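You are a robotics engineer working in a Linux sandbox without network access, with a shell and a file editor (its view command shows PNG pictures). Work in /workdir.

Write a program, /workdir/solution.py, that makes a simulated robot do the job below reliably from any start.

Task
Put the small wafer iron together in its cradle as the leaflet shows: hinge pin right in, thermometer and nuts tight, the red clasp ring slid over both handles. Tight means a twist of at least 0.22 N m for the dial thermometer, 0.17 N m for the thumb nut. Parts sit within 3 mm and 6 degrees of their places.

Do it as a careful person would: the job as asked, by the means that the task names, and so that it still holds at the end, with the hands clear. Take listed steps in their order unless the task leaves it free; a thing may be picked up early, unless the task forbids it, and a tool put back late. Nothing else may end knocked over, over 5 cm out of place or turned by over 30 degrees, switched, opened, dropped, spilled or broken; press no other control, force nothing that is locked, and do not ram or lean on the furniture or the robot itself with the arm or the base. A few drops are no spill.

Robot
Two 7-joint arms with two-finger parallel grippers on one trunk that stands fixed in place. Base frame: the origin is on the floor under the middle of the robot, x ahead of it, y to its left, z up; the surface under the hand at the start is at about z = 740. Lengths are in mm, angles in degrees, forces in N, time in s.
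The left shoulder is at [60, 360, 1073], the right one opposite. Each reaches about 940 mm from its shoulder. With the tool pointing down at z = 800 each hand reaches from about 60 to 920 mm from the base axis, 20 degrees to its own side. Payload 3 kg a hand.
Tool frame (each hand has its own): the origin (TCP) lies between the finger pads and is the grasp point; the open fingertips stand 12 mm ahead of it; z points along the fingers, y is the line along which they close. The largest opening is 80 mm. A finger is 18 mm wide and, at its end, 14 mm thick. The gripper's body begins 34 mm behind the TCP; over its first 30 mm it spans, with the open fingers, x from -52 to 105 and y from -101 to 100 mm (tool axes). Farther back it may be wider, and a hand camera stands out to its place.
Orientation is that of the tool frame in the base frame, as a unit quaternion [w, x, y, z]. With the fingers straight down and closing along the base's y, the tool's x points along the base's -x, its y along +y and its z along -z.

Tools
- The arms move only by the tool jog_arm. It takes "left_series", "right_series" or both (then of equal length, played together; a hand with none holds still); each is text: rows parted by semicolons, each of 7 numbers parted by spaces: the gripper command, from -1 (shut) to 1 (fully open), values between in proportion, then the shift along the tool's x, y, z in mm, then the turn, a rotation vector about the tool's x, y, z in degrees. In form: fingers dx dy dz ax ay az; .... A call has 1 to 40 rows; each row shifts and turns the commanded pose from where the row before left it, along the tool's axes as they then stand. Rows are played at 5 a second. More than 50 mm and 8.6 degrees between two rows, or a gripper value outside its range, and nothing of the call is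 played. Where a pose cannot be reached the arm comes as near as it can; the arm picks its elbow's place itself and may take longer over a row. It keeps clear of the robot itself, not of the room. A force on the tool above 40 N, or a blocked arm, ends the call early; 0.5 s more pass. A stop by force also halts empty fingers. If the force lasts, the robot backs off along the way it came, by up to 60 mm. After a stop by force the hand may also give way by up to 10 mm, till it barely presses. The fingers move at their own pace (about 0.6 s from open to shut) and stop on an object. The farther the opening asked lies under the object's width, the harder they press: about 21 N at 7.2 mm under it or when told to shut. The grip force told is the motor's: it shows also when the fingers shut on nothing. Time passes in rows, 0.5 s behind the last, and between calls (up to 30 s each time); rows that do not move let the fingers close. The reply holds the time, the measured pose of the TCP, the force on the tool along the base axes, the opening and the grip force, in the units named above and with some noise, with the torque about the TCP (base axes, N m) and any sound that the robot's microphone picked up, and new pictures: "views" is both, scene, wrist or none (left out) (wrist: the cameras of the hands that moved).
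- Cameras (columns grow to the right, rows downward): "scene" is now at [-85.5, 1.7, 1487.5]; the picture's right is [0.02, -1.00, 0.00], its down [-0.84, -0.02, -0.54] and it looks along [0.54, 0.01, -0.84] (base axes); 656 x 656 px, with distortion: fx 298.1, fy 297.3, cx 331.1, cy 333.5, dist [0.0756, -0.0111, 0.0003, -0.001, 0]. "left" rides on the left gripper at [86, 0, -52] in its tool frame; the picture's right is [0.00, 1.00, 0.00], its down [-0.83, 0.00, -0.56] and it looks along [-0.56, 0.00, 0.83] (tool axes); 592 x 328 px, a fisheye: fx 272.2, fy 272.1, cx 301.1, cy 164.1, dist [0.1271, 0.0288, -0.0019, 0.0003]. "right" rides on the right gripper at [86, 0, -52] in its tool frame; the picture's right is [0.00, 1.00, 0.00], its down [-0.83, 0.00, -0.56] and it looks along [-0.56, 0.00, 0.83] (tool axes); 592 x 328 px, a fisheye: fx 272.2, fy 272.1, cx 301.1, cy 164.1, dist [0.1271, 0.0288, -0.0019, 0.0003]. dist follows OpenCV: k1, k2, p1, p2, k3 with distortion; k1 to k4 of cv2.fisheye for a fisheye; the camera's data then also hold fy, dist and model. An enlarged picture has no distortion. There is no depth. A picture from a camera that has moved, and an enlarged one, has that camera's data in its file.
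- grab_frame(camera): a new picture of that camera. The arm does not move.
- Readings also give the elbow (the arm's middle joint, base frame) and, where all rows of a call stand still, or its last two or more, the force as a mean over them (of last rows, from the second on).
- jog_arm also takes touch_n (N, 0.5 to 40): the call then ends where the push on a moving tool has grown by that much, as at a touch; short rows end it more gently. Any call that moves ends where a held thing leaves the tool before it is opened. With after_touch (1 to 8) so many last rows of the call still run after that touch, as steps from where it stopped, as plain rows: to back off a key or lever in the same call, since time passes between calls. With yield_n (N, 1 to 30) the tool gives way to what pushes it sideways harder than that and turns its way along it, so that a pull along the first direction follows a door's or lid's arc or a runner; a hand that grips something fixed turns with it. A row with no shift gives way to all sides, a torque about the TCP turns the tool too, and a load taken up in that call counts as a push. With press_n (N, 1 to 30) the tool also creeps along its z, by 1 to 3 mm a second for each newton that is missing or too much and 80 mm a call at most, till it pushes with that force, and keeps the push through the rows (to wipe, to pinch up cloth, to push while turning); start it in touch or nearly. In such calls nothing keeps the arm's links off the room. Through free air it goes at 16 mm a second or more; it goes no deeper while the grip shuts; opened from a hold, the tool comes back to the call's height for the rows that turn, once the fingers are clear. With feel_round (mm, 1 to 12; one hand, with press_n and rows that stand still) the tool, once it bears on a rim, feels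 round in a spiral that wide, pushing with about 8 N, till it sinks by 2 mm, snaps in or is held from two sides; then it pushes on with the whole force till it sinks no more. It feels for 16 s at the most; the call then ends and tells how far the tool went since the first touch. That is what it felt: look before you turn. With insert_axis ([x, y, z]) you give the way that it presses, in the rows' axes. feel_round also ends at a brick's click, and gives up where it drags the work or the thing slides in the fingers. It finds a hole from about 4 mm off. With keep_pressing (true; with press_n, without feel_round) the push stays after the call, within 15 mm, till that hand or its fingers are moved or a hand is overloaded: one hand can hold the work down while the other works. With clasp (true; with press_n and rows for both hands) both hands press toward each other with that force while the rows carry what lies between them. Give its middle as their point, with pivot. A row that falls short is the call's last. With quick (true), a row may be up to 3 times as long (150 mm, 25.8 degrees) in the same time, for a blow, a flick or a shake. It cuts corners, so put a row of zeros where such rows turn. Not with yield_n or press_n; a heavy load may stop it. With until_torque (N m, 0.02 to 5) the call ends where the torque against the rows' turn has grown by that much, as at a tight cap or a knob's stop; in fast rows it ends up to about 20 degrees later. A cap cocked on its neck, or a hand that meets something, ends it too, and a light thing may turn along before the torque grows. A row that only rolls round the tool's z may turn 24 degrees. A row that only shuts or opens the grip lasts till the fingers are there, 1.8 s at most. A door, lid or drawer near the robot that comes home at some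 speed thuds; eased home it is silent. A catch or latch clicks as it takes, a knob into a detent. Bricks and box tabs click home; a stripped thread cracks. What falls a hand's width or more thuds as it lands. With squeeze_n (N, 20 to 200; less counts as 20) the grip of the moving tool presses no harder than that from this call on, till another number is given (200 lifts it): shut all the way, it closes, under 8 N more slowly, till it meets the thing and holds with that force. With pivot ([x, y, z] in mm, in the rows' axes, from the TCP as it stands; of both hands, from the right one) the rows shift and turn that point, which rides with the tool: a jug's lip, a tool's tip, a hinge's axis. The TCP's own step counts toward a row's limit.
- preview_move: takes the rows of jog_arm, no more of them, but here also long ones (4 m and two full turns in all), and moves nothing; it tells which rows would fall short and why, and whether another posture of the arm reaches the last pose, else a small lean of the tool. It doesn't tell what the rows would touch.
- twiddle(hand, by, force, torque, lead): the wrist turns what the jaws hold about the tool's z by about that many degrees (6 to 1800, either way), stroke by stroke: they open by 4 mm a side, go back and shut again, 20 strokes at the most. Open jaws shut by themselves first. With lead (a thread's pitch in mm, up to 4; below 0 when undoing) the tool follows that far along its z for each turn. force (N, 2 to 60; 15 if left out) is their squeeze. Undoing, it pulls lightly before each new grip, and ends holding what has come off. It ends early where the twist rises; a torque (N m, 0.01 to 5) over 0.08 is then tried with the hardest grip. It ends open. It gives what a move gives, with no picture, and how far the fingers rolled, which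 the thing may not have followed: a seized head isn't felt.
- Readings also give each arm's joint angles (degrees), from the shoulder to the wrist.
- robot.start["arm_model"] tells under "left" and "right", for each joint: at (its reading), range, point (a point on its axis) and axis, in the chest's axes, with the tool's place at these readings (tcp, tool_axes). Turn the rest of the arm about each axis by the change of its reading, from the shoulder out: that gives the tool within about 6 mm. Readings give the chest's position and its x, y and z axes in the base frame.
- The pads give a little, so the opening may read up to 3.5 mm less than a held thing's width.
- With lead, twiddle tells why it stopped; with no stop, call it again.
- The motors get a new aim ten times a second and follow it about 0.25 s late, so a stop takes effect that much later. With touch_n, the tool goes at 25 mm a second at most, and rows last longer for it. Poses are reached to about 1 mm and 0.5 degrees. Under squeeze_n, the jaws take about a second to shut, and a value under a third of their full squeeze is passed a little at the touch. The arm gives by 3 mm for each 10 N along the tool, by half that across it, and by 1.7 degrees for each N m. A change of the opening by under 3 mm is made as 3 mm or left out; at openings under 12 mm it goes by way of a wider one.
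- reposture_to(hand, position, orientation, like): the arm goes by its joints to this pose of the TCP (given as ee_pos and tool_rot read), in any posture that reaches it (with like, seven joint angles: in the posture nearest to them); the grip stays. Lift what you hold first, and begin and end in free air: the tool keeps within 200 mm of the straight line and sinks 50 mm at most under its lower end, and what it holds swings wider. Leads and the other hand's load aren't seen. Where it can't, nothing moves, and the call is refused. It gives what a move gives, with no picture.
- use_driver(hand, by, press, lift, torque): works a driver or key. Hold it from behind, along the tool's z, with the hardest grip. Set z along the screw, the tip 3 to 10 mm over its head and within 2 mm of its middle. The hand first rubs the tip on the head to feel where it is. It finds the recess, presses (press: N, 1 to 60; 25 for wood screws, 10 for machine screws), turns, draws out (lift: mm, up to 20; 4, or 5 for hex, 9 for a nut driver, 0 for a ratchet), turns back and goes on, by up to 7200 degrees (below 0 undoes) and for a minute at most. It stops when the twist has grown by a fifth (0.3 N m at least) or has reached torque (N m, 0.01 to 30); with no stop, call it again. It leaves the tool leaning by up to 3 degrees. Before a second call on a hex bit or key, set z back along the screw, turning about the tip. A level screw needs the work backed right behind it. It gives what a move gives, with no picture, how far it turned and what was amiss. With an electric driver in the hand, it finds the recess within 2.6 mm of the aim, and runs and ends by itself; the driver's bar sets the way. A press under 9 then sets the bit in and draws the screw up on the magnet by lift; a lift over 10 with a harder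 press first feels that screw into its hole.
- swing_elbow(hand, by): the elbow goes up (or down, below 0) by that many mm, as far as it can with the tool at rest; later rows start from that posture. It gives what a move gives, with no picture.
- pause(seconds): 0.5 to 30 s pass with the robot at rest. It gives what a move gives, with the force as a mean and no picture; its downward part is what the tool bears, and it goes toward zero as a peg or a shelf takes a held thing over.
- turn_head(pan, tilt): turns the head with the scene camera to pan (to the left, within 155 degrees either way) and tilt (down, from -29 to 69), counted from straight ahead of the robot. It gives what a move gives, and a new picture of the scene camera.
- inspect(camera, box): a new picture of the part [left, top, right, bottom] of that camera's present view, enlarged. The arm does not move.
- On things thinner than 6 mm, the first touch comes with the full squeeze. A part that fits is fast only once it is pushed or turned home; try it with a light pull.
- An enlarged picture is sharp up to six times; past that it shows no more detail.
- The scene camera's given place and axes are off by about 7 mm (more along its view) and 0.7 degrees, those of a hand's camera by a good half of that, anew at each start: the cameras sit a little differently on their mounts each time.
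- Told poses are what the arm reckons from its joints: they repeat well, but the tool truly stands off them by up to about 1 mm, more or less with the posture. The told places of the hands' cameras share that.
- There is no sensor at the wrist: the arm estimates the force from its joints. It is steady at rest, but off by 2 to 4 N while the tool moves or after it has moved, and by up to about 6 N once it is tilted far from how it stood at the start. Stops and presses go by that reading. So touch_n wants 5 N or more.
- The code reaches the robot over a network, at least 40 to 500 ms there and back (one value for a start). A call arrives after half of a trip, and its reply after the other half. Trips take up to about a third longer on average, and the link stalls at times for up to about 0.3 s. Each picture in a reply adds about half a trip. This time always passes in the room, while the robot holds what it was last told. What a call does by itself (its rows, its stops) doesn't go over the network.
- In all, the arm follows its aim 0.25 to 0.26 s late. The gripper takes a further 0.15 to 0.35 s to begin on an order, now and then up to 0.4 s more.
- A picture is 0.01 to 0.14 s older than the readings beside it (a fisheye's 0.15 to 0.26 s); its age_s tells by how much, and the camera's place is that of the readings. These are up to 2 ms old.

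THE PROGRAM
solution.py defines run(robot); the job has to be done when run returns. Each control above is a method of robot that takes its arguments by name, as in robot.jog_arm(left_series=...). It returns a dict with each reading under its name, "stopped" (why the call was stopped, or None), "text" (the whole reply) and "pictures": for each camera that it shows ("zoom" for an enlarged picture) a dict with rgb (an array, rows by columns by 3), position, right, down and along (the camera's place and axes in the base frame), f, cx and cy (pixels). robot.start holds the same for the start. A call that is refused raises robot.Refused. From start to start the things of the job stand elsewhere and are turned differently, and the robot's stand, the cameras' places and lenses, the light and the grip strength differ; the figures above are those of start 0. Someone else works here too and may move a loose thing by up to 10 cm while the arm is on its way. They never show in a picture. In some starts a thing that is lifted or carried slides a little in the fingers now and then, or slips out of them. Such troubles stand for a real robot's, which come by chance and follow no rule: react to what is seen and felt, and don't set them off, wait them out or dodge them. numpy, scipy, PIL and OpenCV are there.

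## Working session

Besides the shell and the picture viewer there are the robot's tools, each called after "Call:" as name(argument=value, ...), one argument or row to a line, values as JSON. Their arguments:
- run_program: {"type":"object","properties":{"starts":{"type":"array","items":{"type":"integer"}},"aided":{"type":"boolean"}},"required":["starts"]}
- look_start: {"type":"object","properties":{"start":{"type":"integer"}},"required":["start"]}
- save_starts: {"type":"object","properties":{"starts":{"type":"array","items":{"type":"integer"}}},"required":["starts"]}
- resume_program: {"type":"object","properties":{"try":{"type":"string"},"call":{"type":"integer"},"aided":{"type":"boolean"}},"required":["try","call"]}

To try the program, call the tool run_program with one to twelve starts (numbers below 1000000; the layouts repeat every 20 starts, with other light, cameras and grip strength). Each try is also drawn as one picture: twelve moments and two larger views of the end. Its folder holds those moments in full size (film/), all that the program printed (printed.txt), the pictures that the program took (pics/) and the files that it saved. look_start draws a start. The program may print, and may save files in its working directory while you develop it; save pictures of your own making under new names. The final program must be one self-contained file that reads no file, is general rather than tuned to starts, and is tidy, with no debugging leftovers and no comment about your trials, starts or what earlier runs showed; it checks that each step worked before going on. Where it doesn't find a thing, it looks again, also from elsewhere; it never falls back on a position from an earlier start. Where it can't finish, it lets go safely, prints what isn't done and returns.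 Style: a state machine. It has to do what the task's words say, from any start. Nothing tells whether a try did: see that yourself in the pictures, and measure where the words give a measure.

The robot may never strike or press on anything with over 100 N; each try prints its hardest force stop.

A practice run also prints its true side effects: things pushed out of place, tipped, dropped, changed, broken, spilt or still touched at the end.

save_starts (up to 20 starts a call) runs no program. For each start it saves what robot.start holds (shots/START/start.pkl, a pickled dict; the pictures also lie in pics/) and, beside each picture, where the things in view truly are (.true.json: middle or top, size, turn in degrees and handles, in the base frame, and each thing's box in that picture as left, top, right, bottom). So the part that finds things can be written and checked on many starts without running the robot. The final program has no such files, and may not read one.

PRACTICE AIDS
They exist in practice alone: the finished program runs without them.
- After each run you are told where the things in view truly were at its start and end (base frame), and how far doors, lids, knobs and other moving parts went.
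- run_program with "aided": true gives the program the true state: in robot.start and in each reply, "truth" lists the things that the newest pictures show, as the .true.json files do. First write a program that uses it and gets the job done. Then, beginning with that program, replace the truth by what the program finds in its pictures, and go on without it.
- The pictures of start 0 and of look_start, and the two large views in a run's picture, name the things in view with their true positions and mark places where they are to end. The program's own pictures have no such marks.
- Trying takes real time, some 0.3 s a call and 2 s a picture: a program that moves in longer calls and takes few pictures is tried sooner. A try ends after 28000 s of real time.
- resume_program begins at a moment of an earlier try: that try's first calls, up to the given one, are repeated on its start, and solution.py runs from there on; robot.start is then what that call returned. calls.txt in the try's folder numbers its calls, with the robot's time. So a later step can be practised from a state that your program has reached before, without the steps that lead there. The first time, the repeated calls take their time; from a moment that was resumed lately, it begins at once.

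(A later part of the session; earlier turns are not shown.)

View /tmp/p157.png

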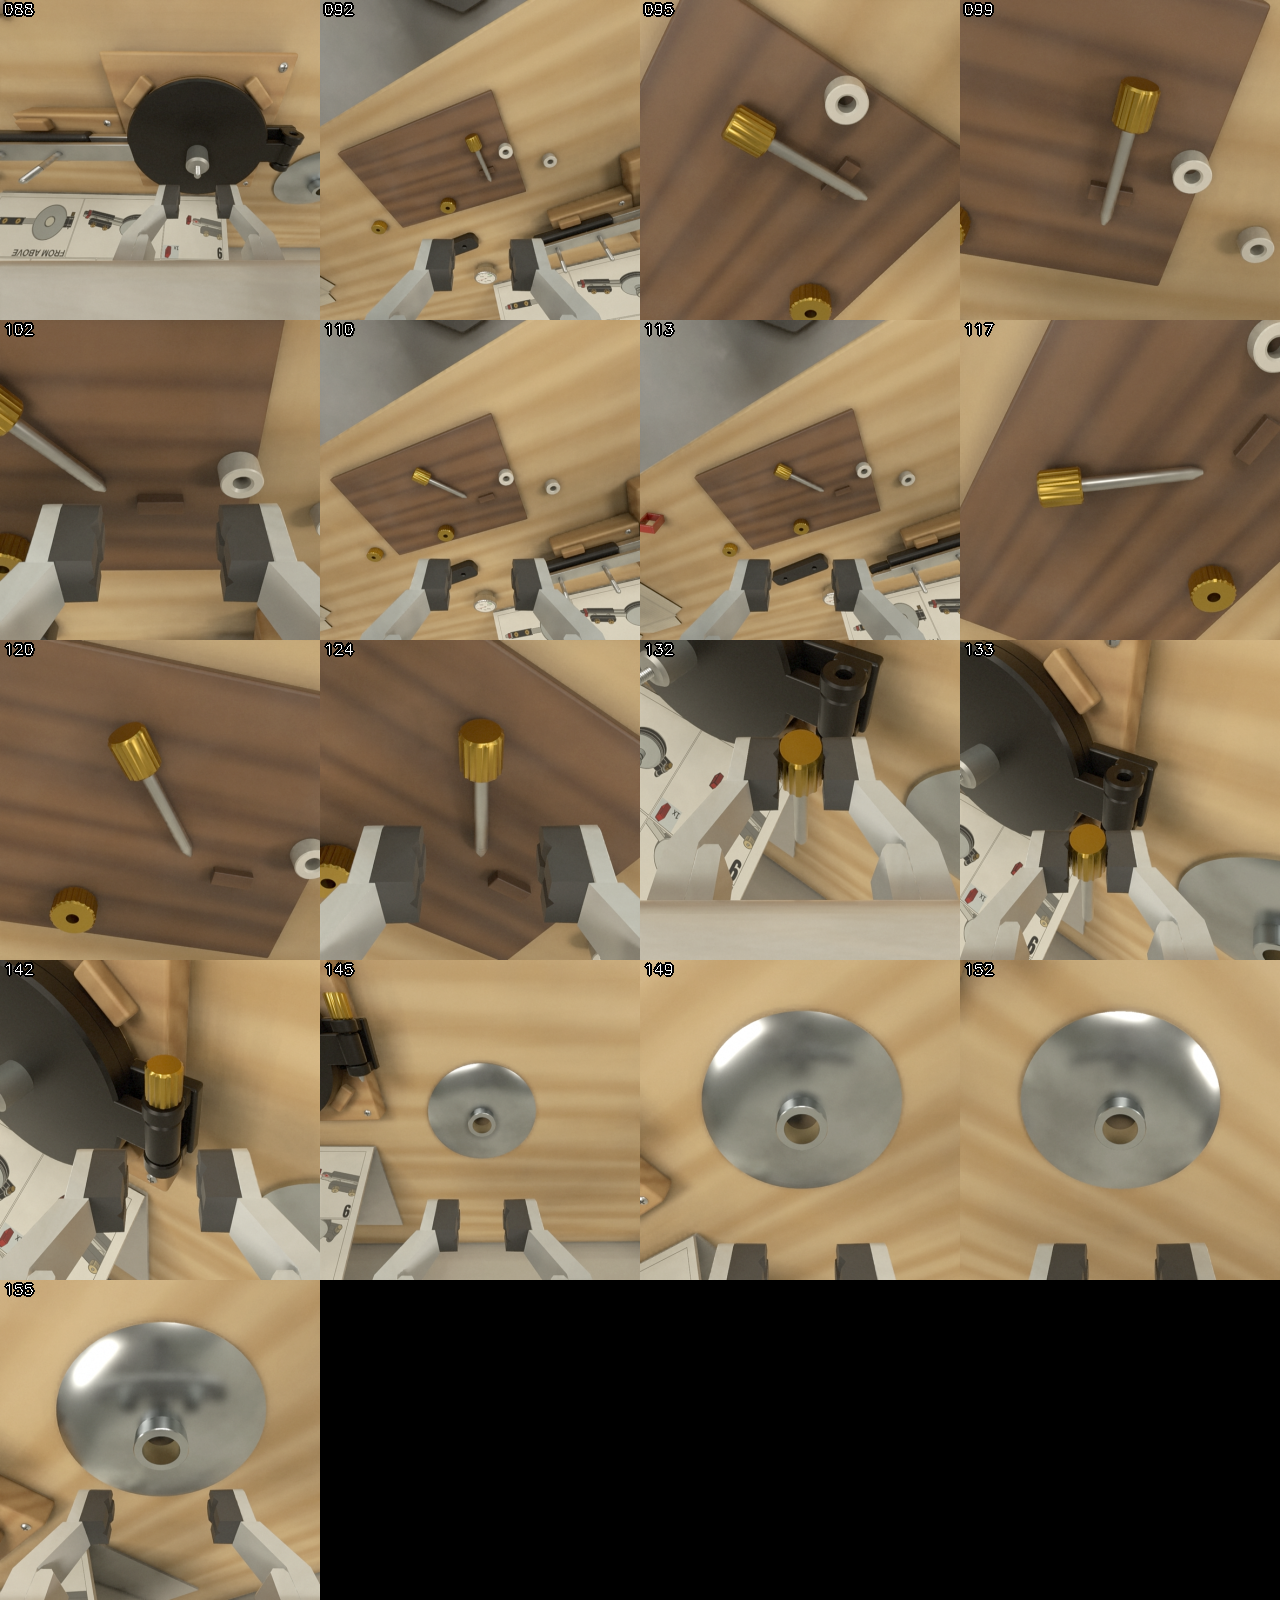

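```bash
cd /workdir; sed -n 1,470p solution.py
```

```text
"""Puts the small wafer iron together in its cradle, in the order of its leaflet.

Every part has a model of its edges and colours. The head camera finds the parts roughly and the hand cameras
measure them, on the table, in the fingers and on the iron. A state machine (class Job) fetches one part after
the other, feels it home, screws it tight where the leaflet asks for that, and looks whether it sits right.
Lengths are in mm and angles in degrees; poses are 4 x 4 matrices, in the base frame unless said otherwise.
"""
import collections
import contextlib
import functools
import itertools

import cv2
import numpy as np
from scipy.spatial import KDTree
from scipy.spatial.transform import Rotation

TABLE = 740.0
UP = np.array([0.0, 0.0, 1.0])
inv = np.linalg.inv
norm = np.linalg.norm


# ---------------------------------------------------------------- geometry

def unit(v):
    v = np.asarray(v, float)
    return v / np.maximum(norm(v, axis=-1, keepdims=True), 1e-12)


def pose(shift=(0, 0, 0), turn=(0, 0, 0)):
    """A 4 x 4 pose from a shift and a rotation vector in degrees."""
    T = np.eye(4)
    T[:3, :3] = Rotation.from_rotvec(np.radians(turn)).as_matrix()
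    T[:3, 3] = shift
    return T


def frame(origin, x, z):
    """The pose at origin whose z axis is z and whose x axis lies nearest to x."""
    T = pose(origin)
    z = unit(z)
    y = unit(np.cross(z, x))
    T[:3, :3] = np.column_stack([np.cross(y, z), y, z])
    return T


def apply(T, points):
    return np.asarray(points, float) @ T[:3, :3].T + T[:3, 3]


def placed(T, origin):
    """T's orientation at another origin."""
    T = T.copy()
    T[:3, 3] = origin
    return T


def shifted(T, shift):
    return placed(T, T[:3, 3] + shift)


def raised(T, by):
    return shifted(T, by * UP)


def above(T, other):
    """T, raised if need be to the other pose's level."""
    return raised(T, max(0, other[2, 3] - T[2, 3]))


def nudged(T, twist):
    """T shifted and turned about its own origin, both along the parent's axes."""
    return placed(pose(turn=twist[3:]) @ T, T[:3, 3] + twist[:3])


def rotation_of(T):
    return np.degrees(Rotation.from_matrix(T[:3, :3]).as_rotvec())


def angle_between(a, b):
    return np.degrees(np.arccos(np.clip(unit(a) @ unit(b), -1, 1)))


def bearing(v):
    return np.degrees(np.arctan2(v[1], v[0]))


def heading(degrees):
    return np.array([np.cos(np.radians(degrees)), np.sin(np.radians(degrees)), 0.0])


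def wrap(degrees):
    return (degrees + 180) % 360 - 180


def hand_pose(origin, yaw=0.0, lean=0.0):
    """Fingers down. At yaw 0 the camera is on the robot's side; a positive lean lifts it."""
    return pose(origin, (0, 0, yaw)) @ pose(turn=(0, 180 + lean, 0))


def yaw_of(T):
    """A tool's orientation is a yaw and a swing, the tilt that follows it."""
    return np.degrees(np.arctan2(-T[1, 0] - T[0, 1], T[1, 1] - T[0, 0]))


def swing_of(T):
    return rotation_of(inv(hand_pose((0, 0, 0), yaw_of(T))) @ T)


# ---------------------------------------------------------------- shapes

class Shape:
    """Points along a thing's edges, each with its tangent and the normals of the two faces that
    meet there, and the convex solids (as half spaces) that the thing is made of."""

    def __init__(self, points, tangents, faces, creases, solids=()):
        self.points, self.tangents, self.faces, self.creases = points, tangents, faces, creases
        self.solids = list(solids)

    def __add__(self, other):
        return Shape(np.concatenate([self.points, other.points]),
                     np.concatenate([self.tangents, other.tangents]),
                     np.concatenate([self.faces, other.faces]),
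                     np.concatenate([self.creases, other.creases]), self.solids + other.solids)

    def at(self, T):
        R, shift = T[:3, :3], T[:3, 3]
        return Shape(apply(T, self.points), self.tangents @ R.T, self.faces @ R.T, self.creases,
                     [(n @ R.T, d + n @ R.T @ shift) for n, d in self.solids])

    def __radd__(self, zero):
        return self

    def around(self, point, distance):
        """The same solids with only those edges that lie within distance of point."""
        kept = norm(self.points - point, axis=1) < distance
        return Shape(self.points[kept], self.tangents[kept], self.faces[kept], self.creases[kept], self.solids)

    def unseen(self):
        """The same solids, which hide what is behind them, with no edges of their own."""
        return self.around(0, 0)

    def bare(self):
        """The same edges with no solids, so that those inside holes show."""
        return Shape(self.points, self.tangents, self.faces, self.creases)

    def hides(self, points, eye):
        hidden = np.zeros(len(points), bool)
        for normals, offsets in self.solids:
            outside = points @ normals.T - offsets + 0.15
            rate = (eye - points) @ normals.T
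            crossing = -outside / np.where(abs(rate) < 1e-9, 1e-9, rate)
            hidden |= (np.where(rate <= -1e-9, crossing, 0).max(1, initial=0)
                       < np.where(rate > -1e-9, crossing, 1).min(1, initial=1))
        return hidden

    def visible(self, eye, creases=True):
        """Indices of the edge points that show from eye as an outline or, if asked for, a crease."""
        facing = np.einsum('nkj,nj->nk', self.faces, eye - self.points) > 0
        index = np.flatnonzero((facing[:, 0] != facing[:, 1]) | (facing.all(1) & self.creases & creases))
        return index[~self.hides(self.points[index], eye)]


def loft(rings, pitch, creases=()):
    """A convex solid through level rings of corners, sampled about every pitch mm."""
    V = np.array(rings, float)
    W = np.roll(V, -1, 1)
    side = unit(np.cross(W[:-1] - V[:-1] + W[1:] - V[1:], V[1:] - V[:-1]))
    cap = np.broadcast_to(UP, V[:1].shape)
    layers = np.concatenate([-cap, side, cap])
    edges = []
    for k, i in np.ndindex(V.shape[:2]):
        edges.append((V[k, i], W[k, i], layers[k, i], layers[k + 1, i], k in creases))
        if k + 1 < len(V):
            edges.append((V[k, i], V[k + 1, i], side[k, i - 1], side[k, i], False))
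    samples = []
    for a, b, first, second, crease in edges:
        count = max(1, round(norm(b - a) / pitch))
        samples += [(a + (b - a) * (j + 0.5) / count, unit(b - a), (first, second), crease)
                    for j in range(count)]
    normals = np.concatenate([side.reshape(-1, 3), [-UP, UP]])
    offsets = np.r_[(side * V[:-1]).sum(2).ravel(), -V[0, 0, 2], V[-1, 0, 2]]
    return Shape(*map(np.array, zip(*samples)), [(normals, offsets)])


def circle(radius, z, count):
    a = np.arange(count) * 2 * np.pi / count
    return np.column_stack([radius * np.cos(a), radius * np.sin(a), np.full(count, z)])


def lathe(profile, pitch, creases=()):
    """A turned solid from (radius, z) pairs."""
    count = int(np.clip(2 * np.pi * max(r for r, _ in profile) / pitch, 16, 96))
    swell = 1 / np.cos(np.pi / count)
    return loft([circle(r * swell, z, count) for r, z in profile], pitch, creases)


def prism(outline, z0, z1, pitch, creases=()):
    return loft([[(x, y, z) for x, y in outline] for z in (z0, z1)], pitch, creases)


def box(x0, x1, y0, y1, z0, z1, pitch=3.0, creases=()):
    return prism([(x0, y0), (x1, y0), (x1, y1), (x0, y1)], z0, z1, pitch, creases)


def rounded(x0, x1, half, r):
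    corners = [(x1 - r, r - half), (x1 - r, half - r), (x0 + r, half - r), (x0 + r, r - half)]
    return [corner + r * heading(90 * (k - 1) + a)[:2]
            for k, corner in enumerate(corners) for a in (0, 30, 60, 90)]


def marks(corners, pitch, facing=1):
    """A closed line that shows on a level face, such as the mouth of a hole."""
    corners = np.array(corners, float)
    samples = [(a + (b - a) * (j + 0.5) / count, unit(b - a))
               for a, b in zip(corners, np.roll(corners, -1, 0))
               for count in [round(norm(b - a) / pitch)] for j in range(count)]
    return Shape(*map(np.array, zip(*samples)), np.tile(facing * UP, (len(samples), 2, 1)),
                 np.ones(len(samples), bool))


def rim(radius, z, facing=1, count=24):
    return marks(circle(radius / np.cos(np.pi / count), z, count), 2 * np.pi * radius / count, facing)


# ---------------------------------------------------------------- the things of the job

def spins(step):
    return [pose(turn=(0, 0, a)) for a in range(0, 360, step)]


def either_way_up(twins, height):
    return twins + [pose((0, 0, height), (180, 0, 0)) @ twin for twin in twins]


class Part:
    """A kind of thing: its convex pieces with their colours, the edges that show on it, the turns with which
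    it can rest on the table, and its twins, the poses that map it onto itself. Upright walls mirror the wood,
    so the shape that shows as painted may be less than the pieces, and more pieces may show when it has toppled."""

    def __init__(self, name, pieces, edges=None, painted=None, toppled=None, hull=(), rests=((0, 0, 0),),
                 twins=(np.eye(4),)):
        self.name, self.pieces, self.toppled, self.twins = name, pieces, toppled, twins
        self.round = len(twins) > 4
        self.rests = [pose(turn=turn) for turn in rests]
        whole = sum(shape for shape, _ in pieces)
        self.edges, self.painted = edges or whole, painted or whole
        self.solid = (whole + edges if edges else whole).unseen()
        self.colours = ' '.join(sorted({colour for _, colour in pieces}))
        self.cloud = np.concatenate([self.edges.points, *hull])
        self.low, self.high = self.cloud.min(0), self.cloud.max(0)
        self.centre = (self.low + self.high) / 2
        self.radius = norm(self.cloud - self.centre, axis=1).max()
        self.small = self.radius < 30

    def middle(self, T):
        return apply(T, self.centre)

    def foot(self, T):
        return apply(T, self.cloud)[:, 2].min()

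    def lying(self, orientation, spot):
        """The pose with that orientation in which the part lies on spot."""
        T = shifted(orientation, spot - self.middle(orientation))
        return raised(T, spot[2] - self.foot(T))

    def showing(self, T):
        return self.toppled if self.toppled and T[2, 2] < 0.8 else self.pieces

    def hulls(self, T):
        return [apply(T, shape.points) for shape, _ in self.showing(T)]


# The iron's frame has its origin under the middle of the lower half, x along the handles, z up.
# The plate's frame lies the same way under the plate. All other parts have z along their hole or shaft.
CRADLE_HEIGHT = 24.7
BOARD_HEIGHT = 8.0
HINGE = np.array([-94.0, 0.0, 19.9])
STUDS = (145.0, 205.0)


def tongue(half, z0, z1):
    return prism([(234, -half), (259, -half), (265.6, -5.2), (265.6, 5.2), (259, half), (234, half)], z0, z1, 2.5)


def cradle_block(z0, z1):
    return box(-82, 80, -82, 82, z0, z1) + box(80, 203, -30.5, 30.5, z0, z1)


def cradle():
    shape = cradle_block(-CRADLE_HEIGHT, 0)
    for a in (45, 135, 225, 315):
        shape += box(72, 83, -15, 15, 0, 9).at(pose(turn=(0, 0, a)))
    return shape + box(163, 193, 14.5, 26, 0, 8) + box(163, 193, -26, -14.5, 0, 8)


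def lower_half():
    def black(floor):
        lug = lathe([(7.9, 14), (8.9, 15), (8.9, 21.1), (7.9, 22.1)], 2)
        sleeve = loft([[(x, y, z) for x, y in rounded(119.5 + i, 234.5 - i, 14 - i, 3.2 - i)]
                       for i, z in [(2.5, 0), (0.7, 0.7), (0, max(floor, 2.5)), (0, 10.2), (0.7, 12), (2.5, 12.7)]
                       if z >= floor], 4)
        return [lathe([(71.6, max(floor, 2.5)), (71.6, 12.6)], 4.5, creases=[1]), sleeve,
                box(-104.3, -66, -22, 22, floor / 2, 7, 2.5), tongue(7.4, max(floor, 3.1), 11.2),
                lug.at(pose(HINGE, (90, 0, 0))), lug.at(pose(HINGE, (-90, 0, 0)))]

    bar = box(66, 120, -11, 11, 6, 9.5)
    return Part('lower half', [(bar, 'pale')] + [(shape, 'black') for shape in black(0)],
                sum(black(0)) + bar + rim(66.8, 12.6, count=48) + cradle().unseen(), sum(black(8)) + bar,
                hull=[cradle().points])


def upper_plate():
    knuckle = lathe([(7, -13), (8, -12), (8, 12), (7, 13)], 2).at(pose((-94, 0, 8.5), (90, 0, 0)))
    black = [lathe([(71.2, 1), (71.2, 11), (69.7, 12.5)], 4.5), box(-87, -66, -12.2, 12.2, 5.5, 12.4, 2.5), knuckle]
    stud = lathe([(2.9, 12.3), (2.9, 35), (2.9, 49.5), (1.8, 50.9)], 2, creases=[1, 3])
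    pale = [box(70, 234.4, -11, 11, 11.8, 12.3), tongue(7.9, 11.8, 12.3),
            lathe([(11.1, 12.5), (11.1, 31.6), (9.1, 33.7)], 2, creases=[0, 1]),
            lathe([(2.9, 33.7), (2.9, 44), (1.8, 45.5)], 2, creases=[2]), *[stud.at(pose((x, 0, 0))) for x in STUDS]]
    return Part('upper plate', [(shape, 'black') for shape in black] + [(shape, 'pale') for shape in pale],
                hull=[circle(66, 0, 48), circle(50, 12.5, 24), circle(30, 12.5, 16)])


def hinge_pin():
    shaft, point = lathe([(2.45, 17.9), (2.45, 65.8)], 4), lathe([(2.45, 65.8), (1, 69.9)], 0.4)
    head = lathe([(6.9, 0), (7.85, 1), (7.85, 16.9), (6.9, 17.9)], 2, creases=[0])
    return Part('hinge pin', [(shaft + point, 'pale'), (head, 'brass')], rests=[(0, 90, 0), (0, 96, 0)],
                twins=spins(15))


def heat_cover():
    sheet, hub = lathe([(68.2, 2.5), (68.2, 4)], 5), lathe([(16.2, 8.4), (16.2, 20.8)], 2.5)
    mouth = lathe([(16.2, 8.4), (16.2, 22.4)], 2.5, creases=[1]).bare() + rim(11.45, 22.4, count=32)
    return Part('heat cover', [(sheet, 'pale'), (hub, 'pale')], sheet + hub.unseen() + mouth,
                hull=[circle(16, 0, 24), circle(33, 4, 16), circle(50, 4, 24)], rests=[(0, 0, 0), (0, 25, 0)],
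                twins=spins(15))


def thermometer():
    head = lathe([(19.5, 11), (21.4, 13), (21.5, 22.3), (20.2, 24)], 2.5, creases=[0, 3])
    boss, face = lathe([(15.2, 0.5), (15.2, 11)], 2.5, creases=[0]), lathe([(21, 21.3), (20.3, 24)], 2.5)
    return Part('thermometer', [(face, 'pale')], head + boss + rim(18.35, 24, count=40) + rim(3.2, 0, -1),
                toppled=[(head, 'pale'), (boss, 'pale')], hull=[circle(15, 0, 32)],
                rests=[(0, a, 0) for a in (0, 64, 90, 180)], twins=spins(15))


def spacer():
    body = lathe([(7.8, 0), (8.4, 0.6), (8.4, 9.4), (7.8, 10)], 1.5, creases=[0, 3])
    return Part('spacer', [(body, 'pale')], body.bare() + rim(3.55, 9) + rim(3.55, 1, -1),
                rests=[(0, 0, 0), (0, 90, 0)], twins=either_way_up(spins(15), 10))


def handle_grip():
    outline = rounded(-53.5, 53.5, 14.8, 8.2)
    holes = sum(rim(3.6, 12.5).at(pose((x, 0, 0))) for x in (-30, 30))
    edges = prism(outline, 0.6, 13.4, 3, creases=[1]).bare() + holes + prism(outline, 0.6, 9, 50).unseen()
    return Part('handle grip', [(prism(outline, 9, 13.4, 3), 'black')], edges, hull=[circle(14, 0, 8)],
                twins=spins(180))


def thumb_nut():
    """Its thread takes only from below, where the hole is countersunk."""
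    body = lathe([(10.4, 0), (11.3, 1.4), (11.3, 10.6), (10.4, 12)], 1.8, creases=[0, 3])
    return Part('thumb nut', [(body, 'brass')], body.bare() + rim(3.2, 12) + rim(4.1, 0, -1) + rim(3.3, 0.9, -1),
                rests=[(0, 0, 0), (0, 90, 0)], twins=spins(15))


def clasp_ring():
    walls = [box(-13.3, 13.3, -11.7, -8.9, -6.65, 6.65), box(-13.3, -10.85, -8.9, 8.9, -6.65, 6.65)]
    mouth = marks([(x, y, 6.65) for x, y in rounded(-10.85, 10.85, 8.9, 0.1)], 1.5)
    outside = box(-13.3, 13.3, -11.7, 11.7, -6.65, 6.65, 1.5, creases=[0, 1]).bare()
    return Part('clasp ring', [(wall.at(T), 'red') for wall in walls for T in spins(180)],
                outside + mouth + mouth.at(pose(turn=(180, 0, 0))),
                rests=[(0, 0, 0), (0, 90, 0), (90, 0, 0)], twins=either_way_up(spins(180), 0))


def parts_board():
    top = [(x, y, BOARD_HEIGHT) for x in range(-102, 105, 6) for y in range(-72, 75, 6)]
    return Part('parts board', [(box(-105, 105, -75, 75, 0, BOARD_HEIGHT, 4), 'brown')], hull=[top],
                twins=spins(180))


def leaflet():
    """Its frame lies under the middle of the lower edge, with x to the back."""
    slope = pose(turn=(0, 27, 0))
    face = apply(slope, [(0, y, z) for y in range(-210, 211, 12) for z in range(0, 297, 12)])
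    stand = [(x, y, z) for x in range(0, 200, 12) for y in (-210, 210) for z in range(0, min(2 * x, 265) + 1, 12)]
    return Part('leaflet', [(box(0, 2, -210, 210, 0, 297, 8).at(slope), 'pale')], hull=[face, stand])


LOWER, PLATE, PIN, COVER, DIAL = lower_half(), upper_plate(), hinge_pin(), heat_cover(), thermometer()
SPACER, GRIP, NUT, RING = spacer(), handle_grip(), thumb_nut(), clasp_ring()
BOARD, LEAFLET = parts_board(), leaflet()


# ---------------------------------------------------------------- pictures

def log_tones(rgb, floor):
    """Lightness, warmth and redness of a picture."""
    red, green, blue = cv2.split(np.log(cv2.GaussianBlur(rgb.astype(np.float32), (0, 0), 0.8) + floor))
    return cv2.merge([(red + green + blue) / 3, red - blue, red - green])


def wood_tone(rgb):
    """The tone of the table top, which fills much of the picture."""
    tones = log_tones(rgb, 8)[::4, ::4].reshape(-1, 3)
    tones = tones[tones[:, 1] > 0.75 * np.percentile(tones[:, 1], 90)]
    return np.median(tones[tones[:, 0] > np.percentile(tones[:, 0], 30)], 0)


def disc(radius):
    return cv2.getStructuringElement(cv2.MORPH_ELLIPSE, (2 * round(radius) + 1,) * 2)


class View:
    """An enlarged picture and the pose of the camera that took it."""

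    def __init__(self, picture, camera, wood, tool=None, focus=1.0):
        self.rgb = picture['rgb']
        self.f = picture['f'] * focus
        self.centre = np.array([picture['cx'], picture['cy']])
        self.camera, self.tool = camera, tool
        self.eye = camera[:3, 3]
        self.tones = log_tones(self.rgb, 30) * np.float32([1, 1.5, 1.5])
        light, warmth, redness = cv2.split(log_tones(self.rgb, 8) - wood)
        red = (redness > 0.45) & (redness > 0.7 * warmth)
        self.masks = dict(black=(light < -0.75) & (warmth < -0.17), pale=(light >= -0.75) & (warmth < -0.27),
                          brass=(warmth > 0.38) & ~red, red=red,
                          brown=(light < -0.42) & (abs(warmth) < 0.2) & (redness > 0.03 + 0.3 * warmth))

    def mask(self, colours):
        return np.any([self.masks[colour] for colour in colours.split()], 0)

    def pixels(self, points, to_camera):
        q = apply(to_camera, points)
        return q[..., :2] / np.maximum(q[..., 2:], 1.0) * self.f + self.centre

    def project(self, points):
        return self.pixels(points, inv(self.camera))

    def inside(self, pixels, margin=4):
        return ((pixels > margin) & (pixels < len(self.rgb) - 1 - margin)).all(-1)

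    def shows(self, part, T, blocked=None):
        """The share of the part that lies within the picture and not where it is blocked."""
        pixels = self.project(apply(T, part.cloud))
        columns, rows = np.int32(pixels[self.inside(pixels)]).T
        return (len(rows) - (0 if blocked is None else blocked[rows, columns].sum())) / len(pixels)

    def on_level(self, pixel, z):
        ray = self.camera[:3, :3] @ np.r_[(pixel - self.centre) / self.f, 1]
        return self.eye + ray * (z - self.eye[2]) / ray[2]

    def scale_at(self, point):
        return self.f / max(apply(inv(self.camera), point)[2], 1.0)

    def covered(self, clouds, margin):
        """Where the hulls of the point clouds show, widened by margin pixels."""
        mask = np.zeros(self.rgb.shape[:2], np.uint8)
        for cloud in clouds:
            cloud = cloud[apply(inv(self.camera), cloud)[:, 2] > 20]
            if len(cloud):
                cv2.fillConvexPoly(mask, cv2.convexHull(np.int32(self.project(cloud))), 1)
        return cv2.dilate(mask, disc(margin)) > 0

    def outline(self, shape, to_camera, creases=True):
        """The shape's visible edge points: indices, pixels, outward normals and pixels per mm."""
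        index = shape.visible(inv(to_camera)[:3, 3], creases)
        index = index[self.inside(self.pixels(shape.points[index], to_camera))]
```

```bash
cd /workdir; sed -n 470,945p solution.py
```

```text
        index = index[self.inside(self.pixels(shape.points[index], to_camera))]
        points = shape.points[index]
        pixels = self.pixels(points, to_camera)
        normals = unit(self.pixels(points + 0.1 * shape.tangents[index], to_camera) - pixels)[:, ::-1] * [1, -1]
        outward = self.pixels(points + 0.1 * shape.faces[index].sum(1), to_camera) - pixels
        normals[(normals * outward).sum(1) < 0] *= -1
        return index, pixels, normals, self.f / apply(to_camera, points)[:, 2]

    @staticmethod
    def profiles(image, pixels, normals, steps):
        """The image along each normal, smoothed across it."""
        total = 0
        for aside in (-2, 0, 2):
            xy = (pixels + aside * normals[:, ::-1] * [1, -1])[:, None] + normals[:, None] * steps[:, None]
            total = total + cv2.remap(image, xy.astype(np.float32), None, cv2.INTER_LINEAR,
                                      borderMode=cv2.BORDER_REPLICATE)
        return total / 3

    def edges_near(self, pixels, normals, reach, colours=None):
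        """Offset to the likeliest edge along each normal within reach pixels, and its clarity.
        With colours, an edge is where these colours end."""
        steps = np.arange(-int(reach) - 2, int(reach) + 2.1, 0.5)
        if colours:
            mask = cv2.GaussianBlur(self.mask(colours).astype(np.float32), (0, 0), 1.2)
            profile = self.profiles(mask, pixels, normals, steps)
            slope = np.maximum(profile[:, :-4] - profile[:, 4:], 0) / 4
        else:
            profile = self.profiles(self.tones, pixels, normals, steps)
            slope = norm(profile[:, 4:] - profile[:, :-4], axis=2)
        before, here, after = slope[:, :-2], slope[:, 1:-1], slope[:, 2:]
        steps = steps[3:-3]
        merit = (here >= before) * (here > after) * np.sqrt(here) * np.exp(-1.4 * (steps / reach) ** 2)
        best = np.arange(len(pixels)), merit.argmax(1)
        a, b, c = before[best], here[best], after[best]
        offset = steps[best[1]] + 0.25 * np.clip((a - c) / np.minimum(a - 2 * b + c, -1e-9), -2, 2)
        return offset, np.clip((b - 0.025) / 0.08, 0, 1) * (merit[best] > 0)


def adjust(part, views, to_camera, spread, reach, screens=None):
    """Finds the parameters, each expected within its spread of zero, with which
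    to_camera(parameters, view) lays the part on the views: first on the borders of its colours,
    from reach mm away, then on all edges. screens are solids that hide some of it, in its frame at zero.
    Gives the parameters with the share of the outline that fits."""
    spread = np.maximum(spread, 1e-4)
    x = np.zeros(len(spread))
    toppled = part.showing(views[0].camera @ to_camera(x, views[0])) is part.toppled
    while reach > 0.45:
        shape = part.edges if reach < 2 or toppled else part.painted
        gaps, weights, slopes, blur = [], [], [], []
        for view in views:
            T = to_camera(x, view)
            scene = shape + screens.at(inv(T) @ to_camera(0 * x, view)) if screens else shape
            index, pixels, normals, scale = view.outline(scene, T, creases=reach < 2)
            if len(index) == 0:
                continue
            offset, clarity = view.edges_near(pixels, normals, max(3, reach * np.median(scale)),
                                              part.colours if reach >= 2 else None)
            moved = [view.pixels(shape.points[index], to_camera(x + step, view)) - pixels
                     for step in 0.01 * np.eye(len(x))]
            slopes.append(np.einsum('knj,nj->nk', moved, normals) * 100 / scale[:, None])
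            gaps.append(offset / scale)
            weights.append(clarity)
            blur.append(np.maximum(0.3, 1 / scale))
        if not gaps:
            return x, 0.0
        gaps, weights, slopes, blur = map(np.concatenate, (gaps, weights, slopes, blur))
        step = np.zeros(len(x))
        for _ in range(6):
            miss = gaps - slopes @ step
            trust = weights / (1 + (miss / np.maximum(0.3 * reach, 0.5 * blur)) ** 2) / (2 * blur) ** 2
            step = np.linalg.solve(slopes.T @ (slopes * trust[:, None]) + np.diag(spread ** -2),
                                   slopes.T @ (trust * gaps) - x / spread ** 2)
        x += step
        reach *= 0.75
    return x, float(np.mean(weights / (1 + ((gaps - slopes @ step) / blur) ** 4)))


def refine(part, views, guess, spread, reach=5.0, screens=None):
    """The pose near guess that fits the views, and how well it does. screens are in the base frame.
    The arm's readings err a little, so the views may be shifted a little against each other."""
    def to_camera(x, view):
        slack = np.r_[0, 0, 0, x[6:]].reshape(-1, 3)
        return inv(view.camera) @ shifted(nudged(guess, x[:6]), slack[views.index(view)] - slack.mean(0))

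    x, match = adjust(part, views, to_camera, np.r_[spread, [0.3] * 3 * len(views[1:])], reach,
                      screens and screens.unseen().at(inv(guess)))
    return nudged(guess, x[:6]), match


def examine(part, views, guess, screens):
    """Like refine, for a loose part. A small one may also lie on another side, or lean on something."""
    spread = [8, 8, 5, 12, 12, 12] if part.radius < 40 else [8, 8, 3, 3, 3, 8]
    fits = [refine(part, views, guess, spread, reach, screens) for reach in (8, 4, 1.9)]
    if part.small:
        middle = part.middle(max(fits, key=lambda fit: fit[1])[0])
        ways = [way for rest in part.rests for way in ways_to_lie(part, rest)[::2]]
        ways += [pose(turn=tilt * heading(a)) @ guess for tilt in (25, 50) for a in range(0, 360, 45)]
        fits += [refine(part, views, shifted(way, middle - part.middle(way)), spread, 4, screens) for way in ways]
    fits.sort(key=lambda fit: -fit[1])
    finalists = [T for T, _ in fits[:3]]
    if part is NUT:     # its two faces differ in the mouth of the hole alone
        finalists.append(finalists[0] @ pose(2 * NUT.centre, (180, 0, 0)))
    return max(fits[:1] + [refine(part, views, T, spread, 1.9, screens) for T in finalists], key=lambda fit: fit[1])


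def fit_camera(views, iron):
    """The hand camera's mount and focal scale, and the iron's pose, from views of the lower half."""
    def to_camera(x, view):
        slack = x[13:].reshape(-1, 3)[views.index(view)]
        camera = shifted(view.tool, slack) @ MOUNT @ pose(x[6:9], x[9:12])
        return np.diag([1 + x[12] / 100] * 2 + [1, 1]) @ inv(camera) @ nudged(iron, x[:6])

    spread = [20, 20, 0.7, 0.1, 0.1, 4] + [4, 4, 7] + [0.4] * 3 + [0.7] + [0.3] * 3 * len(views)
    x, match = adjust(LOWER, views, to_camera, spread, 25)
    return MOUNT @ pose(x[6:9], x[9:12]), 1 + x[12] / 100, nudged(iron, x[:6]), match


def likeness(part, view, unknown, poses, play):
    """Shifts each pose over its level, by about play mm at most, till the part's colours overlap the view's
    best; pixels that are unknown do not count. Gives the best overlap and its pose."""
    middle = np.mean([part.middle(T) for T in poses], 0)
    half = 24 if part.radius < 100 else 56
    zoom = half / (1.2 * part.radius * view.scale_at(middle))
    warp = np.column_stack([zoom * np.eye(2), 1.8 * half - zoom * view.project(middle)])

    def patch(mask):
        return cv2.warpAffine(np.float32(mask), warp, (int(3.6 * half),) * 2)

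    def overlap(image, stencil):
        return cv2.matchTemplate(image, np.float32(stencil), cv2.TM_CCORR)

    colours = part.colours.split()
    known, seen = patch(~unknown), [patch(view.masks[colour] & ~unknown) for colour in colours]
    clutter = patch(view.mask('black pale ' + part.colours) & ~unknown)
    best = 0.0, poses[0]
    for T in poses:
        paint = np.zeros((2 * half, 2 * half), np.uint8)
        for shape, colour in part.showing(T):
            corners = (view.project(apply(T, shape.points)) - view.project(part.middle(T))) * zoom + half
            cv2.fillConvexPoly(paint, cv2.convexHull(np.int32(corners * 8)), 1 + colours.index(colour), shift=3)
        around = (cv2.dilate(paint, disc(4)) > 0) & (cv2.dilate(paint, disc(1)) == 0)
        hits = sum(overlap(image, paint == k + 1) for k, image in enumerate(seen))
        filled = hits / np.maximum(overlap(known, paint > 0), 0.5 * np.count_nonzero(paint))
        spilt = overlap(clutter, around) / np.maximum(overlap(known, around), 1)
        start = zoom * view.project(part.middle(T)) + warp[:, 2] - half
        allowed = cv2.circle(np.zeros(filled.shape, np.uint8), np.int32(start.round()).tolist(),
                             round(play * half / 1.2 / part.radius), 1, -1)
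        _, score, _, corner = cv2.minMaxLoc(filled * (1 - spilt) * allowed)
        if score > best[0]:
            pixel = (np.add(corner, half) - warp[:, 2]) / zoom
            best = score, shifted(T, view.on_level(pixel, part.middle(T)[2]) - part.middle(T))
    return best


def ways_to_lie(part, rest):
    """Orientations that cover how the part may lie on a level top with one of its rests."""
    span = 1 if part.round and abs(rest[2, 2]) > 0.99 else 360 if len(part.twins) in (1, 24) else 180
    return [pose(turn=(0, 0, yaw)) @ rest for yaw in range(0, span, 15 if part.radius < 70 else 4)]


def spot(part, view, unknown, level_at):
    """The places in the view where the part seems to lie, best first, each with its likeness."""
    scale = view.scale_at(view.on_level(view.centre, TABLE))
    shape, colour = max(part.pieces, key=lambda piece: np.prod(np.ptp(piece[0].points, axis=0) + 2))
    sides = np.sort(np.ptp(shape.points, axis=0))
    mask = np.uint8(view.masks[colour] & ~unknown)
    if part.radius < 40:
        mask = cv2.morphologyEx(mask, cv2.MORPH_TOPHAT, np.ones((round(2.6 * part.radius * scale) | 1,) * 2))
    mask = cv2.morphologyEx(mask, cv2.MORPH_OPEN, disc(max(1, 0.8 * scale)))
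    _, _, stats, centroids = cv2.connectedComponentsWithStats(mask)
    found = []
    for area, centroid in zip(stats[1:, 4], centroids[1:]):
        point = view.on_level(centroid, TABLE + 10)
        if 0.15 < area / view.scale_at(point) ** 2 / (sides[1] * sides[2]) < 3 and 150 < point[0] < 1100:
            level = level_at(point)
            seed = (shape.points.min(0) + shape.points.max(0)) / 2
            for rest in part.rests:
                poses = [part.lying(T, np.r_[0, 0, level]) for T in ways_to_lie(part, rest)]
                poses = [shifted(T, view.on_level(centroid, apply(T, seed)[2]) - apply(T, seed)) for T in poses]
                found.append(likeness(part, view, unknown, poses, 25))
    return sorted(found, key=lambda entry: -entry[0])


def salience(part, view, fresh, T, shifts):
    """For each shift of the pose T, how much of the part's edges meets a contrast where the view is fresh."""
    index, _, normals, scale = view.outline(part.edges.at(T), inv(view.camera))
    if len(index) == 0:
        return np.zeros(len(shifts))
    some = slice(0, None, len(index) // 80 + 1)
    pixels = view.project(apply(T, part.edges.points[index[some]]) + shifts[:, None])

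    def sample(image, aside):
        xy = pixels + aside * (normals * scale[:, None])[some]
        return cv2.remap(image, np.float32(xy), None, cv2.INTER_LINEAR, borderMode=cv2.BORDER_REPLICATE)

    contrast = norm(sample(view.tones, 1) - sample(view.tones, -1), axis=2)
    return (np.minimum(contrast / 0.15, 1) * sample(np.float32(fresh), 0)).mean(1)


def track(part, view, centred, last, screens):
    """Like refine, for a half of the iron, which is mostly hidden. It may have slid and swung within its
    play round the pose centred, but is most likely where it was last."""
    shape = screens.unseen() + part.edges.at(last)
    index, _, normals, scale = view.outline(shape, inv(view.camera))
    if len(index) < 20:
        return last, 0.0
    points, across = apply(inv(last), shape.points[index]), np.array([-0.6, 0.6]) * np.median(scale)

    def contrast(x, y, swing):
        T = centred @ pose(HINGE + (x, y, 0), (0, 0, np.degrees(swing / 300))) @ pose(-HINGE)
        moved = apply(T, points)
        sides = view.profiles(view.tones, view.project(moved), normals, across)
        likely = 1 - norm(moved - shape.points[index], axis=1).mean() / 150
        return np.minimum(norm(sides[:, 0] - sides[:, 1], axis=1), 0.25).mean() * likely, T

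    most = 8 if part.name == LOWER.name else 16
    shifts = itertools.product(range(-3, 4), range(-4, 5), range(-most, most + 1))
    best = max(itertools.starmap(contrast, shifts), key=lambda entry: entry[0])[1]
    return refine(part, [view], best, [1, 1, 0.5, 0.1, 0.1, 0.3], 1.5, screens)


# ---------------------------------------------------------------- arms and cameras

class Trouble(Exception):
    """The step in hand did not work out; the state machine decides what follows."""


class Blocked(Trouble):
    """An arm did not get to the pose that it was sent to."""

    def __init__(self, arm, goal, why):
        super().__init__(f'the {arm.side} arm did not get through: {why}')
        arm.mishaps.append(goal)
        arm.was_blocked = True


MOUNT = frame((86.4, 0, -52.1), (0, 1, 0), (-0.5622, 0, 0.827))
FLANGE = (0, 0, -207)


def camera_pose(picture):
    return frame(picture['position'], picture['right'], picture['along'])


def enlarge(robot, name, lens, camera, point, span):
    """An enlarged picture about span mm wide around point."""
    x, y, depth = apply(inv(camera), point)
    ends = np.array([[x - span / 2, y], [x + span / 2, y]]) / max(depth, 20)
    radius = norm(ends, axis=1, keepdims=True) + 1e-9
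    bent = np.arctan(radius) if lens.get('model') == 'fisheye' else radius
    k1, k2 = lens.get('dist', (0, 0))[:2]
    ends *= bent * (1 + k1 * bent ** 2 + k2 * bent ** 4) / radius
    (left, v0), (right, v1) = ends * lens['f'] + [lens['cx'], lens['cy']]
    rows, columns = lens['rgb'].shape[:2]
    left = int(np.clip(left, 0, columns - 40))
    right = int(np.clip(right, left + 40, columns))
    middle = int(np.clip((v0 + v1) / 2, 8, rows - 8))
    return robot.inspect(camera=name, box=[left, middle - 8, right, middle + 8])['pictures']['zoom']


class Head:
    """The scene camera, turned to the table."""

    def __init__(self, robot):
        self.robot = robot
        self.lens = robot.turn_head(pan=0, tilt=48)['pictures']['scene']
        self.correction, self.wood = np.eye(4), None

    def look(self, point, span):
        picture = enlarge(self.robot, 'scene', self.lens, camera_pose(self.lens), point, span)
        if self.wood is None:
            self.wood = wood_tone(picture['rgb'])
        return View(picture, self.correction @ camera_pose(picture), self.wood)

    def align(self, seen, iron):
        """Learns how the camera sits from the lower half, which seemed to be at seen and is at iron."""
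        self.wood = None
        view = self.look(apply(seen, (80, 0, 0)), 560)
        guess = shifted(view.camera, (iron - seen)[:3, 3])
        twist, _ = adjust(LOWER, [view], lambda x, _: inv(nudged(guess, x)) @ iron, [9, 9, 9, 0.7, 0.7, 0.7], 14)
        self.correction = nudged(guess, twist) @ inv(view.camera)


class Arm:
    """One arm with its gripper and camera. It keeps track of the commanded pose, from which rows count."""

    def __init__(self, robot, side):
        self.robot, self.side = robot, side
        self.sign = 1 if side == 'left' else -1
        self.shoulder = np.array([60.0, 360.0 * self.sign, 1073.0])
        self.lens = robot.start['pictures'][side]
        self.mount, self.focus, self.wood = MOUNT, 1.0, None
        self.home = hand_pose((300, 700 * self.sign, 1050))
        self.mishaps = []   # tool poses at which something has gone wrong
        self.was_blocked = False
        self.gripped = 0.0  # the width of what the fingers have shut on
        self.read(robot.start)
        self.aim, self.opening, self.easy = self.tcp, self.width, self.joints

    def read(self, reply):
        w, x, y, z = reply[self.side + '_tool_rot']
        self.tcp = pose(reply[self.side + '_ee_pos'], Rotation.from_quat([x, y, z, w]).as_rotvec(degrees=True))
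        self.width, self.joints = reply[self.side + '_width'], list(reply[self.side + '_joint angles'])
        return reply

    def twist_at(self, T):
        """The yaw of T counted from the middle of the wrist's range, and that middle."""
        middle = bearing(T[:3, 3] - self.shoulder) - 45 * self.sign
        return wrap(yaw_of(T) - middle), middle

    def stretch(self, T):
        """How far the wrist has to be from the shoulder for the tool to stand at T."""
        flange = apply(T, FLANGE) - self.shoulder
        along = flange @ T[:3, 2]
        return np.hypot(norm(flange - along * T[:3, 2]) - 88, along)

    def room(self, T):
        """How far the wrist is from the other arm's shoulder with the tool at T."""
        return norm(apply(T, FLANGE) - self.shoulder * (1, -1, 1))

    def reaches(self, T):
        return 195 < self.stretch(T) < 700 and abs(self.twist_at(T)[0]) < 148 and self.room(T) > 250

    def mishaps_near(self, T):
        return sum(max(0, 1 - norm(rotation_of(inv(other) @ T)) / 40) for other in self.mishaps
                   if norm((other - T)[:3, 3]) < 25)

    def unease(self, T):
        """What speaks against standing at T: a wrist near its end, a stretched arm, the other arm, mishaps."""
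        return (abs(self.twist_at(T)[0]) / 100 + max(0, self.stretch(T) - 660) / 20
                + max(0, 330 - self.room(T)) / 25 + 2.5 * self.mishaps_near(T))

    def is_cramped(self):
        """The first and third joint can run toward their ends, against each other, when the upper arm is upright."""
        return self.was_blocked or max(abs(self.joints[0]), abs(self.joints[2])) > 115

    def unwind(self):
        """Takes an easy posture again, with the tool at home."""
        x, y, z, w = Rotation.from_matrix(self.home[:3, :3]).as_quat().tolist()
        self.robot.reposture_to(hand=self.side, position=self.home[:3, 3].tolist(), orientation=[w, x, y, z],
                                like=self.easy)
        self.was_blocked = False
        self.rest()

    def way(self, start, goal, step, turn):
        """Poses from start to goal that keep the wrist within its range."""
        yaws = [sum(self.twist_at(T)) for T in (start, goal)]
        swings = [swing_of(T) for T in (start, goal)]
        shift = goal[:3, 3] - start[:3, 3]
        degrees = np.hypot(yaws[1] - yaws[0], norm(swings[1] - swings[0])) * 1.1
        count = int(np.ceil(max(norm(shift) / step, degrees / turn, 1)))
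        return [hand_pose(start[:3, 3] + s * shift, yaws[0] + s * (yaws[1] - yaws[0]))
                @ pose(turn=swings[0] + s * (swings[1] - swings[0]))
                for s in np.arange(1, count + 1) / count]

    def way_through(self, goals, step, turn):
        return [T for start, goal in zip([self.aim, *goals], goals) for T in self.way(start, goal, step, turn)]

    def series(self, poses):
        """The rows that lead through the poses, as the argument of a call."""
        steps = [inv(a) @ b for a, b in zip([self.aim] + poses, poses)]
        rows = [' '.join(f'{v:.4f}' for v in (self.opening / 40 - 1, *S[:3, 3], *rotation_of(S))) for S in steps]
        return {self.side + '_series': '; '.join(rows)}

    def can_follow(self, *goals):
        reply = self.robot.preview_move(**self.series(self.way_through(goals, 120, 24)[:40]))
        return 'every row is in reach' in reply['text']

    def play(self, poses, **options):
        """Runs through the poses. Gives why that was stopped, or None."""
        for first in range(0, len(poses), 40):
            part = poses[first:first + 40]
            reply = self.read(self.robot.jog_arm(**self.series(part), **options))
            stopped = reply['stopped'] or ('out of reach' if 'out of reach' in reply['text'] else None)
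            self.aim = self.tcp if stopped or 'press_n' in options else part[-1]
            if stopped:
                return stopped
        return None

    def move(self, *goals, step=40.0, turn=8.0):
        """Moves through free air by way of the goals and settles at the last."""
        poses = self.way_through(goals, step, turn)
        stopped = self.play(poses + poses[-1:])
        if not stopped and 2.5 < norm((self.tcp - self.aim)[:3, 3]) < 20:
            self.rest()
            stopped = self.play(self.way(self.aim, goals[-1], step, turn) + poses[-1:])
        self.aim = placed(self.aim, self.tcp[:3, 3])
        if self.width < 0.75 * self.gripped - 1 or stopped and 'left the tool' in stopped:
            self.gripped = 0.0
            raise Trouble('the part has slipped out of its hold')
        if stopped or norm((self.tcp - goals[-1])[:3, 3]) > 8:
            raise Blocked(self, goals[-1], stopped or 'it fell short')

    def feel(self, goal, force, step=1.5):
        """Creeps toward goal until a touch. Gives how many mm were left to go."""
        along = unit(goal[:3, 3] - self.aim[:3, 3])
        stopped = self.play(self.way(self.aim, goal, step, 2.0), touch_n=force)
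        left = (goal[:3, 3] - self.tcp[:3, 3]) @ along
        if stopped and 'line' in stopped:
            self.aim = shifted(goal, -left * along)
        elif not stopped and left > 1.2:
            self.play([shifted(goal, -left * along)])
        return left

    def settle(self, goal, along):
        """Works off what friction leaves of the way to goal, across a direction."""
        for _ in range(5):
            miss = self.tcp[:3, 3] - goal[:3, 3]
            if norm(np.cross(miss, along)) < 0.35:
                break
            self.aim = shifted(goal, 0.7 * (miss - (miss @ along) * along))
            self.play([shifted(goal, -2 * along), goal, goal])
        self.aim = goal

    def rest(self):
        """Waits a moment and goes on from where the tool then is."""
        self.read(self.robot.pause(seconds=0.5))
        self.aim = self.tcp

    def set_opening(self, width):
        self.opening = float(np.clip(width, 0, 80))
        self.play([self.aim])
        self.gripped = 0.0 if width else self.width

    def screw(self, turns, torque):
        """Screws down what is between the fingers. Gives the turns rolled and why that ended early, or None."""
        reply = self.read(self.robot.twiddle(hand=self.side, by=min(round(360 * turns), 1800), lead=1.0, torque=torque))
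        self.aim, self.opening, self.gripped = self.tcp, self.width, 0.0
        return abs(reply['fingers rolled']) / 360, reply['stopped']

    def look(self, point, span):
        picture = enlarge(self.robot, self.side, self.lens, self.tcp @ self.mount, point, span)
        tool = placed(camera_pose(picture) @ inv(MOUNT), self.tcp[:3, 3])
        if self.wood is None:
            self.wood = wood_tone(picture['rgb'])
        return View(picture, tool @ self.mount, self.wood, tool, self.focus)


def viewpoint(point, distance, yaw=0.0, slant=30.0, lean=0.0):
    """The tool pose from which the hand camera sees point at a distance, slant degrees off the tool's axis."""
    sight = MOUNT[:3, 3] + distance * np.array([-np.sin(np.radians(slant)), 0, np.cos(np.radians(slant))])
    return hand_pose(point, yaw, lean) @ pose(-sight)


# ---------------------------------------------------------------- holds, steps and room for the hand

FINGERTIP = 12.6
APPROACH = pose((0, 0, -45))
PALM_BOXES = [((-22, -103, -110), (22, 103, -33.5)), ((-54, -24, -110), (31, 24, -42))]
CAMERA_BOXES = [((31, -8, -110), (75, 8, -65)), ((75, -15, -110), (97, 15, -43.5)), ((97, -15, -110), (110, 15, -51))]
WRIST_BOX = ((-65, -65, -300), (65, 65, -100))
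Plan = collections.namedtuple('Plan', 'price arm hold take opening put')


def hand_boxes(width, opening):
    """Boxes (lowest and highest corner) that the gripper fills while it closes from opening to width."""
    finger = [((-9.5, width / 2, -8), (9.5, opening / 2 + 14.5, FINGERTIP - 1)),
              ((-11, width / 2, -40), (11, opening / 2 + 24, -8))]
    other_finger = [((x0, -y1, z0), (x1, -y0, z1)) for (x0, y0, z0), (x1, y1, z1) in finger]
    return np.array([*finger, *other_finger, *PALM_BOXES, *CAMERA_BOXES, WRIST_BOX], float)


def near(cloud, point, distance=370):
    return cloud[norm(cloud - point, axis=1) < distance]


def clearance(tool, boxes, cloud):
    """How far the boxes, riding on the tool, are from the table top and the points of the cloud, up to 25 mm."""
    gap = min(25, tool[2, 3] + (boxes * tool[2, :3]).min(1).sum(1).min() - TABLE)
    points = tool[:3, :3].T @ (cloud - tool[:3, 3]).T
    for axis, (low, high) in enumerate(zip(boxes.min((0, 1)) - gap, boxes.max((0, 1)) + gap)):
        points = points[:, (points[axis] > low) & (points[axis] < high)]
    outside = np.maximum(np.maximum(boxes[:, 0, :, None] - points, points - boxes[:, 1, :, None]), 0)
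    return min(gap, np.sqrt((outside ** 2).sum(1).min(initial=np.inf)))
```

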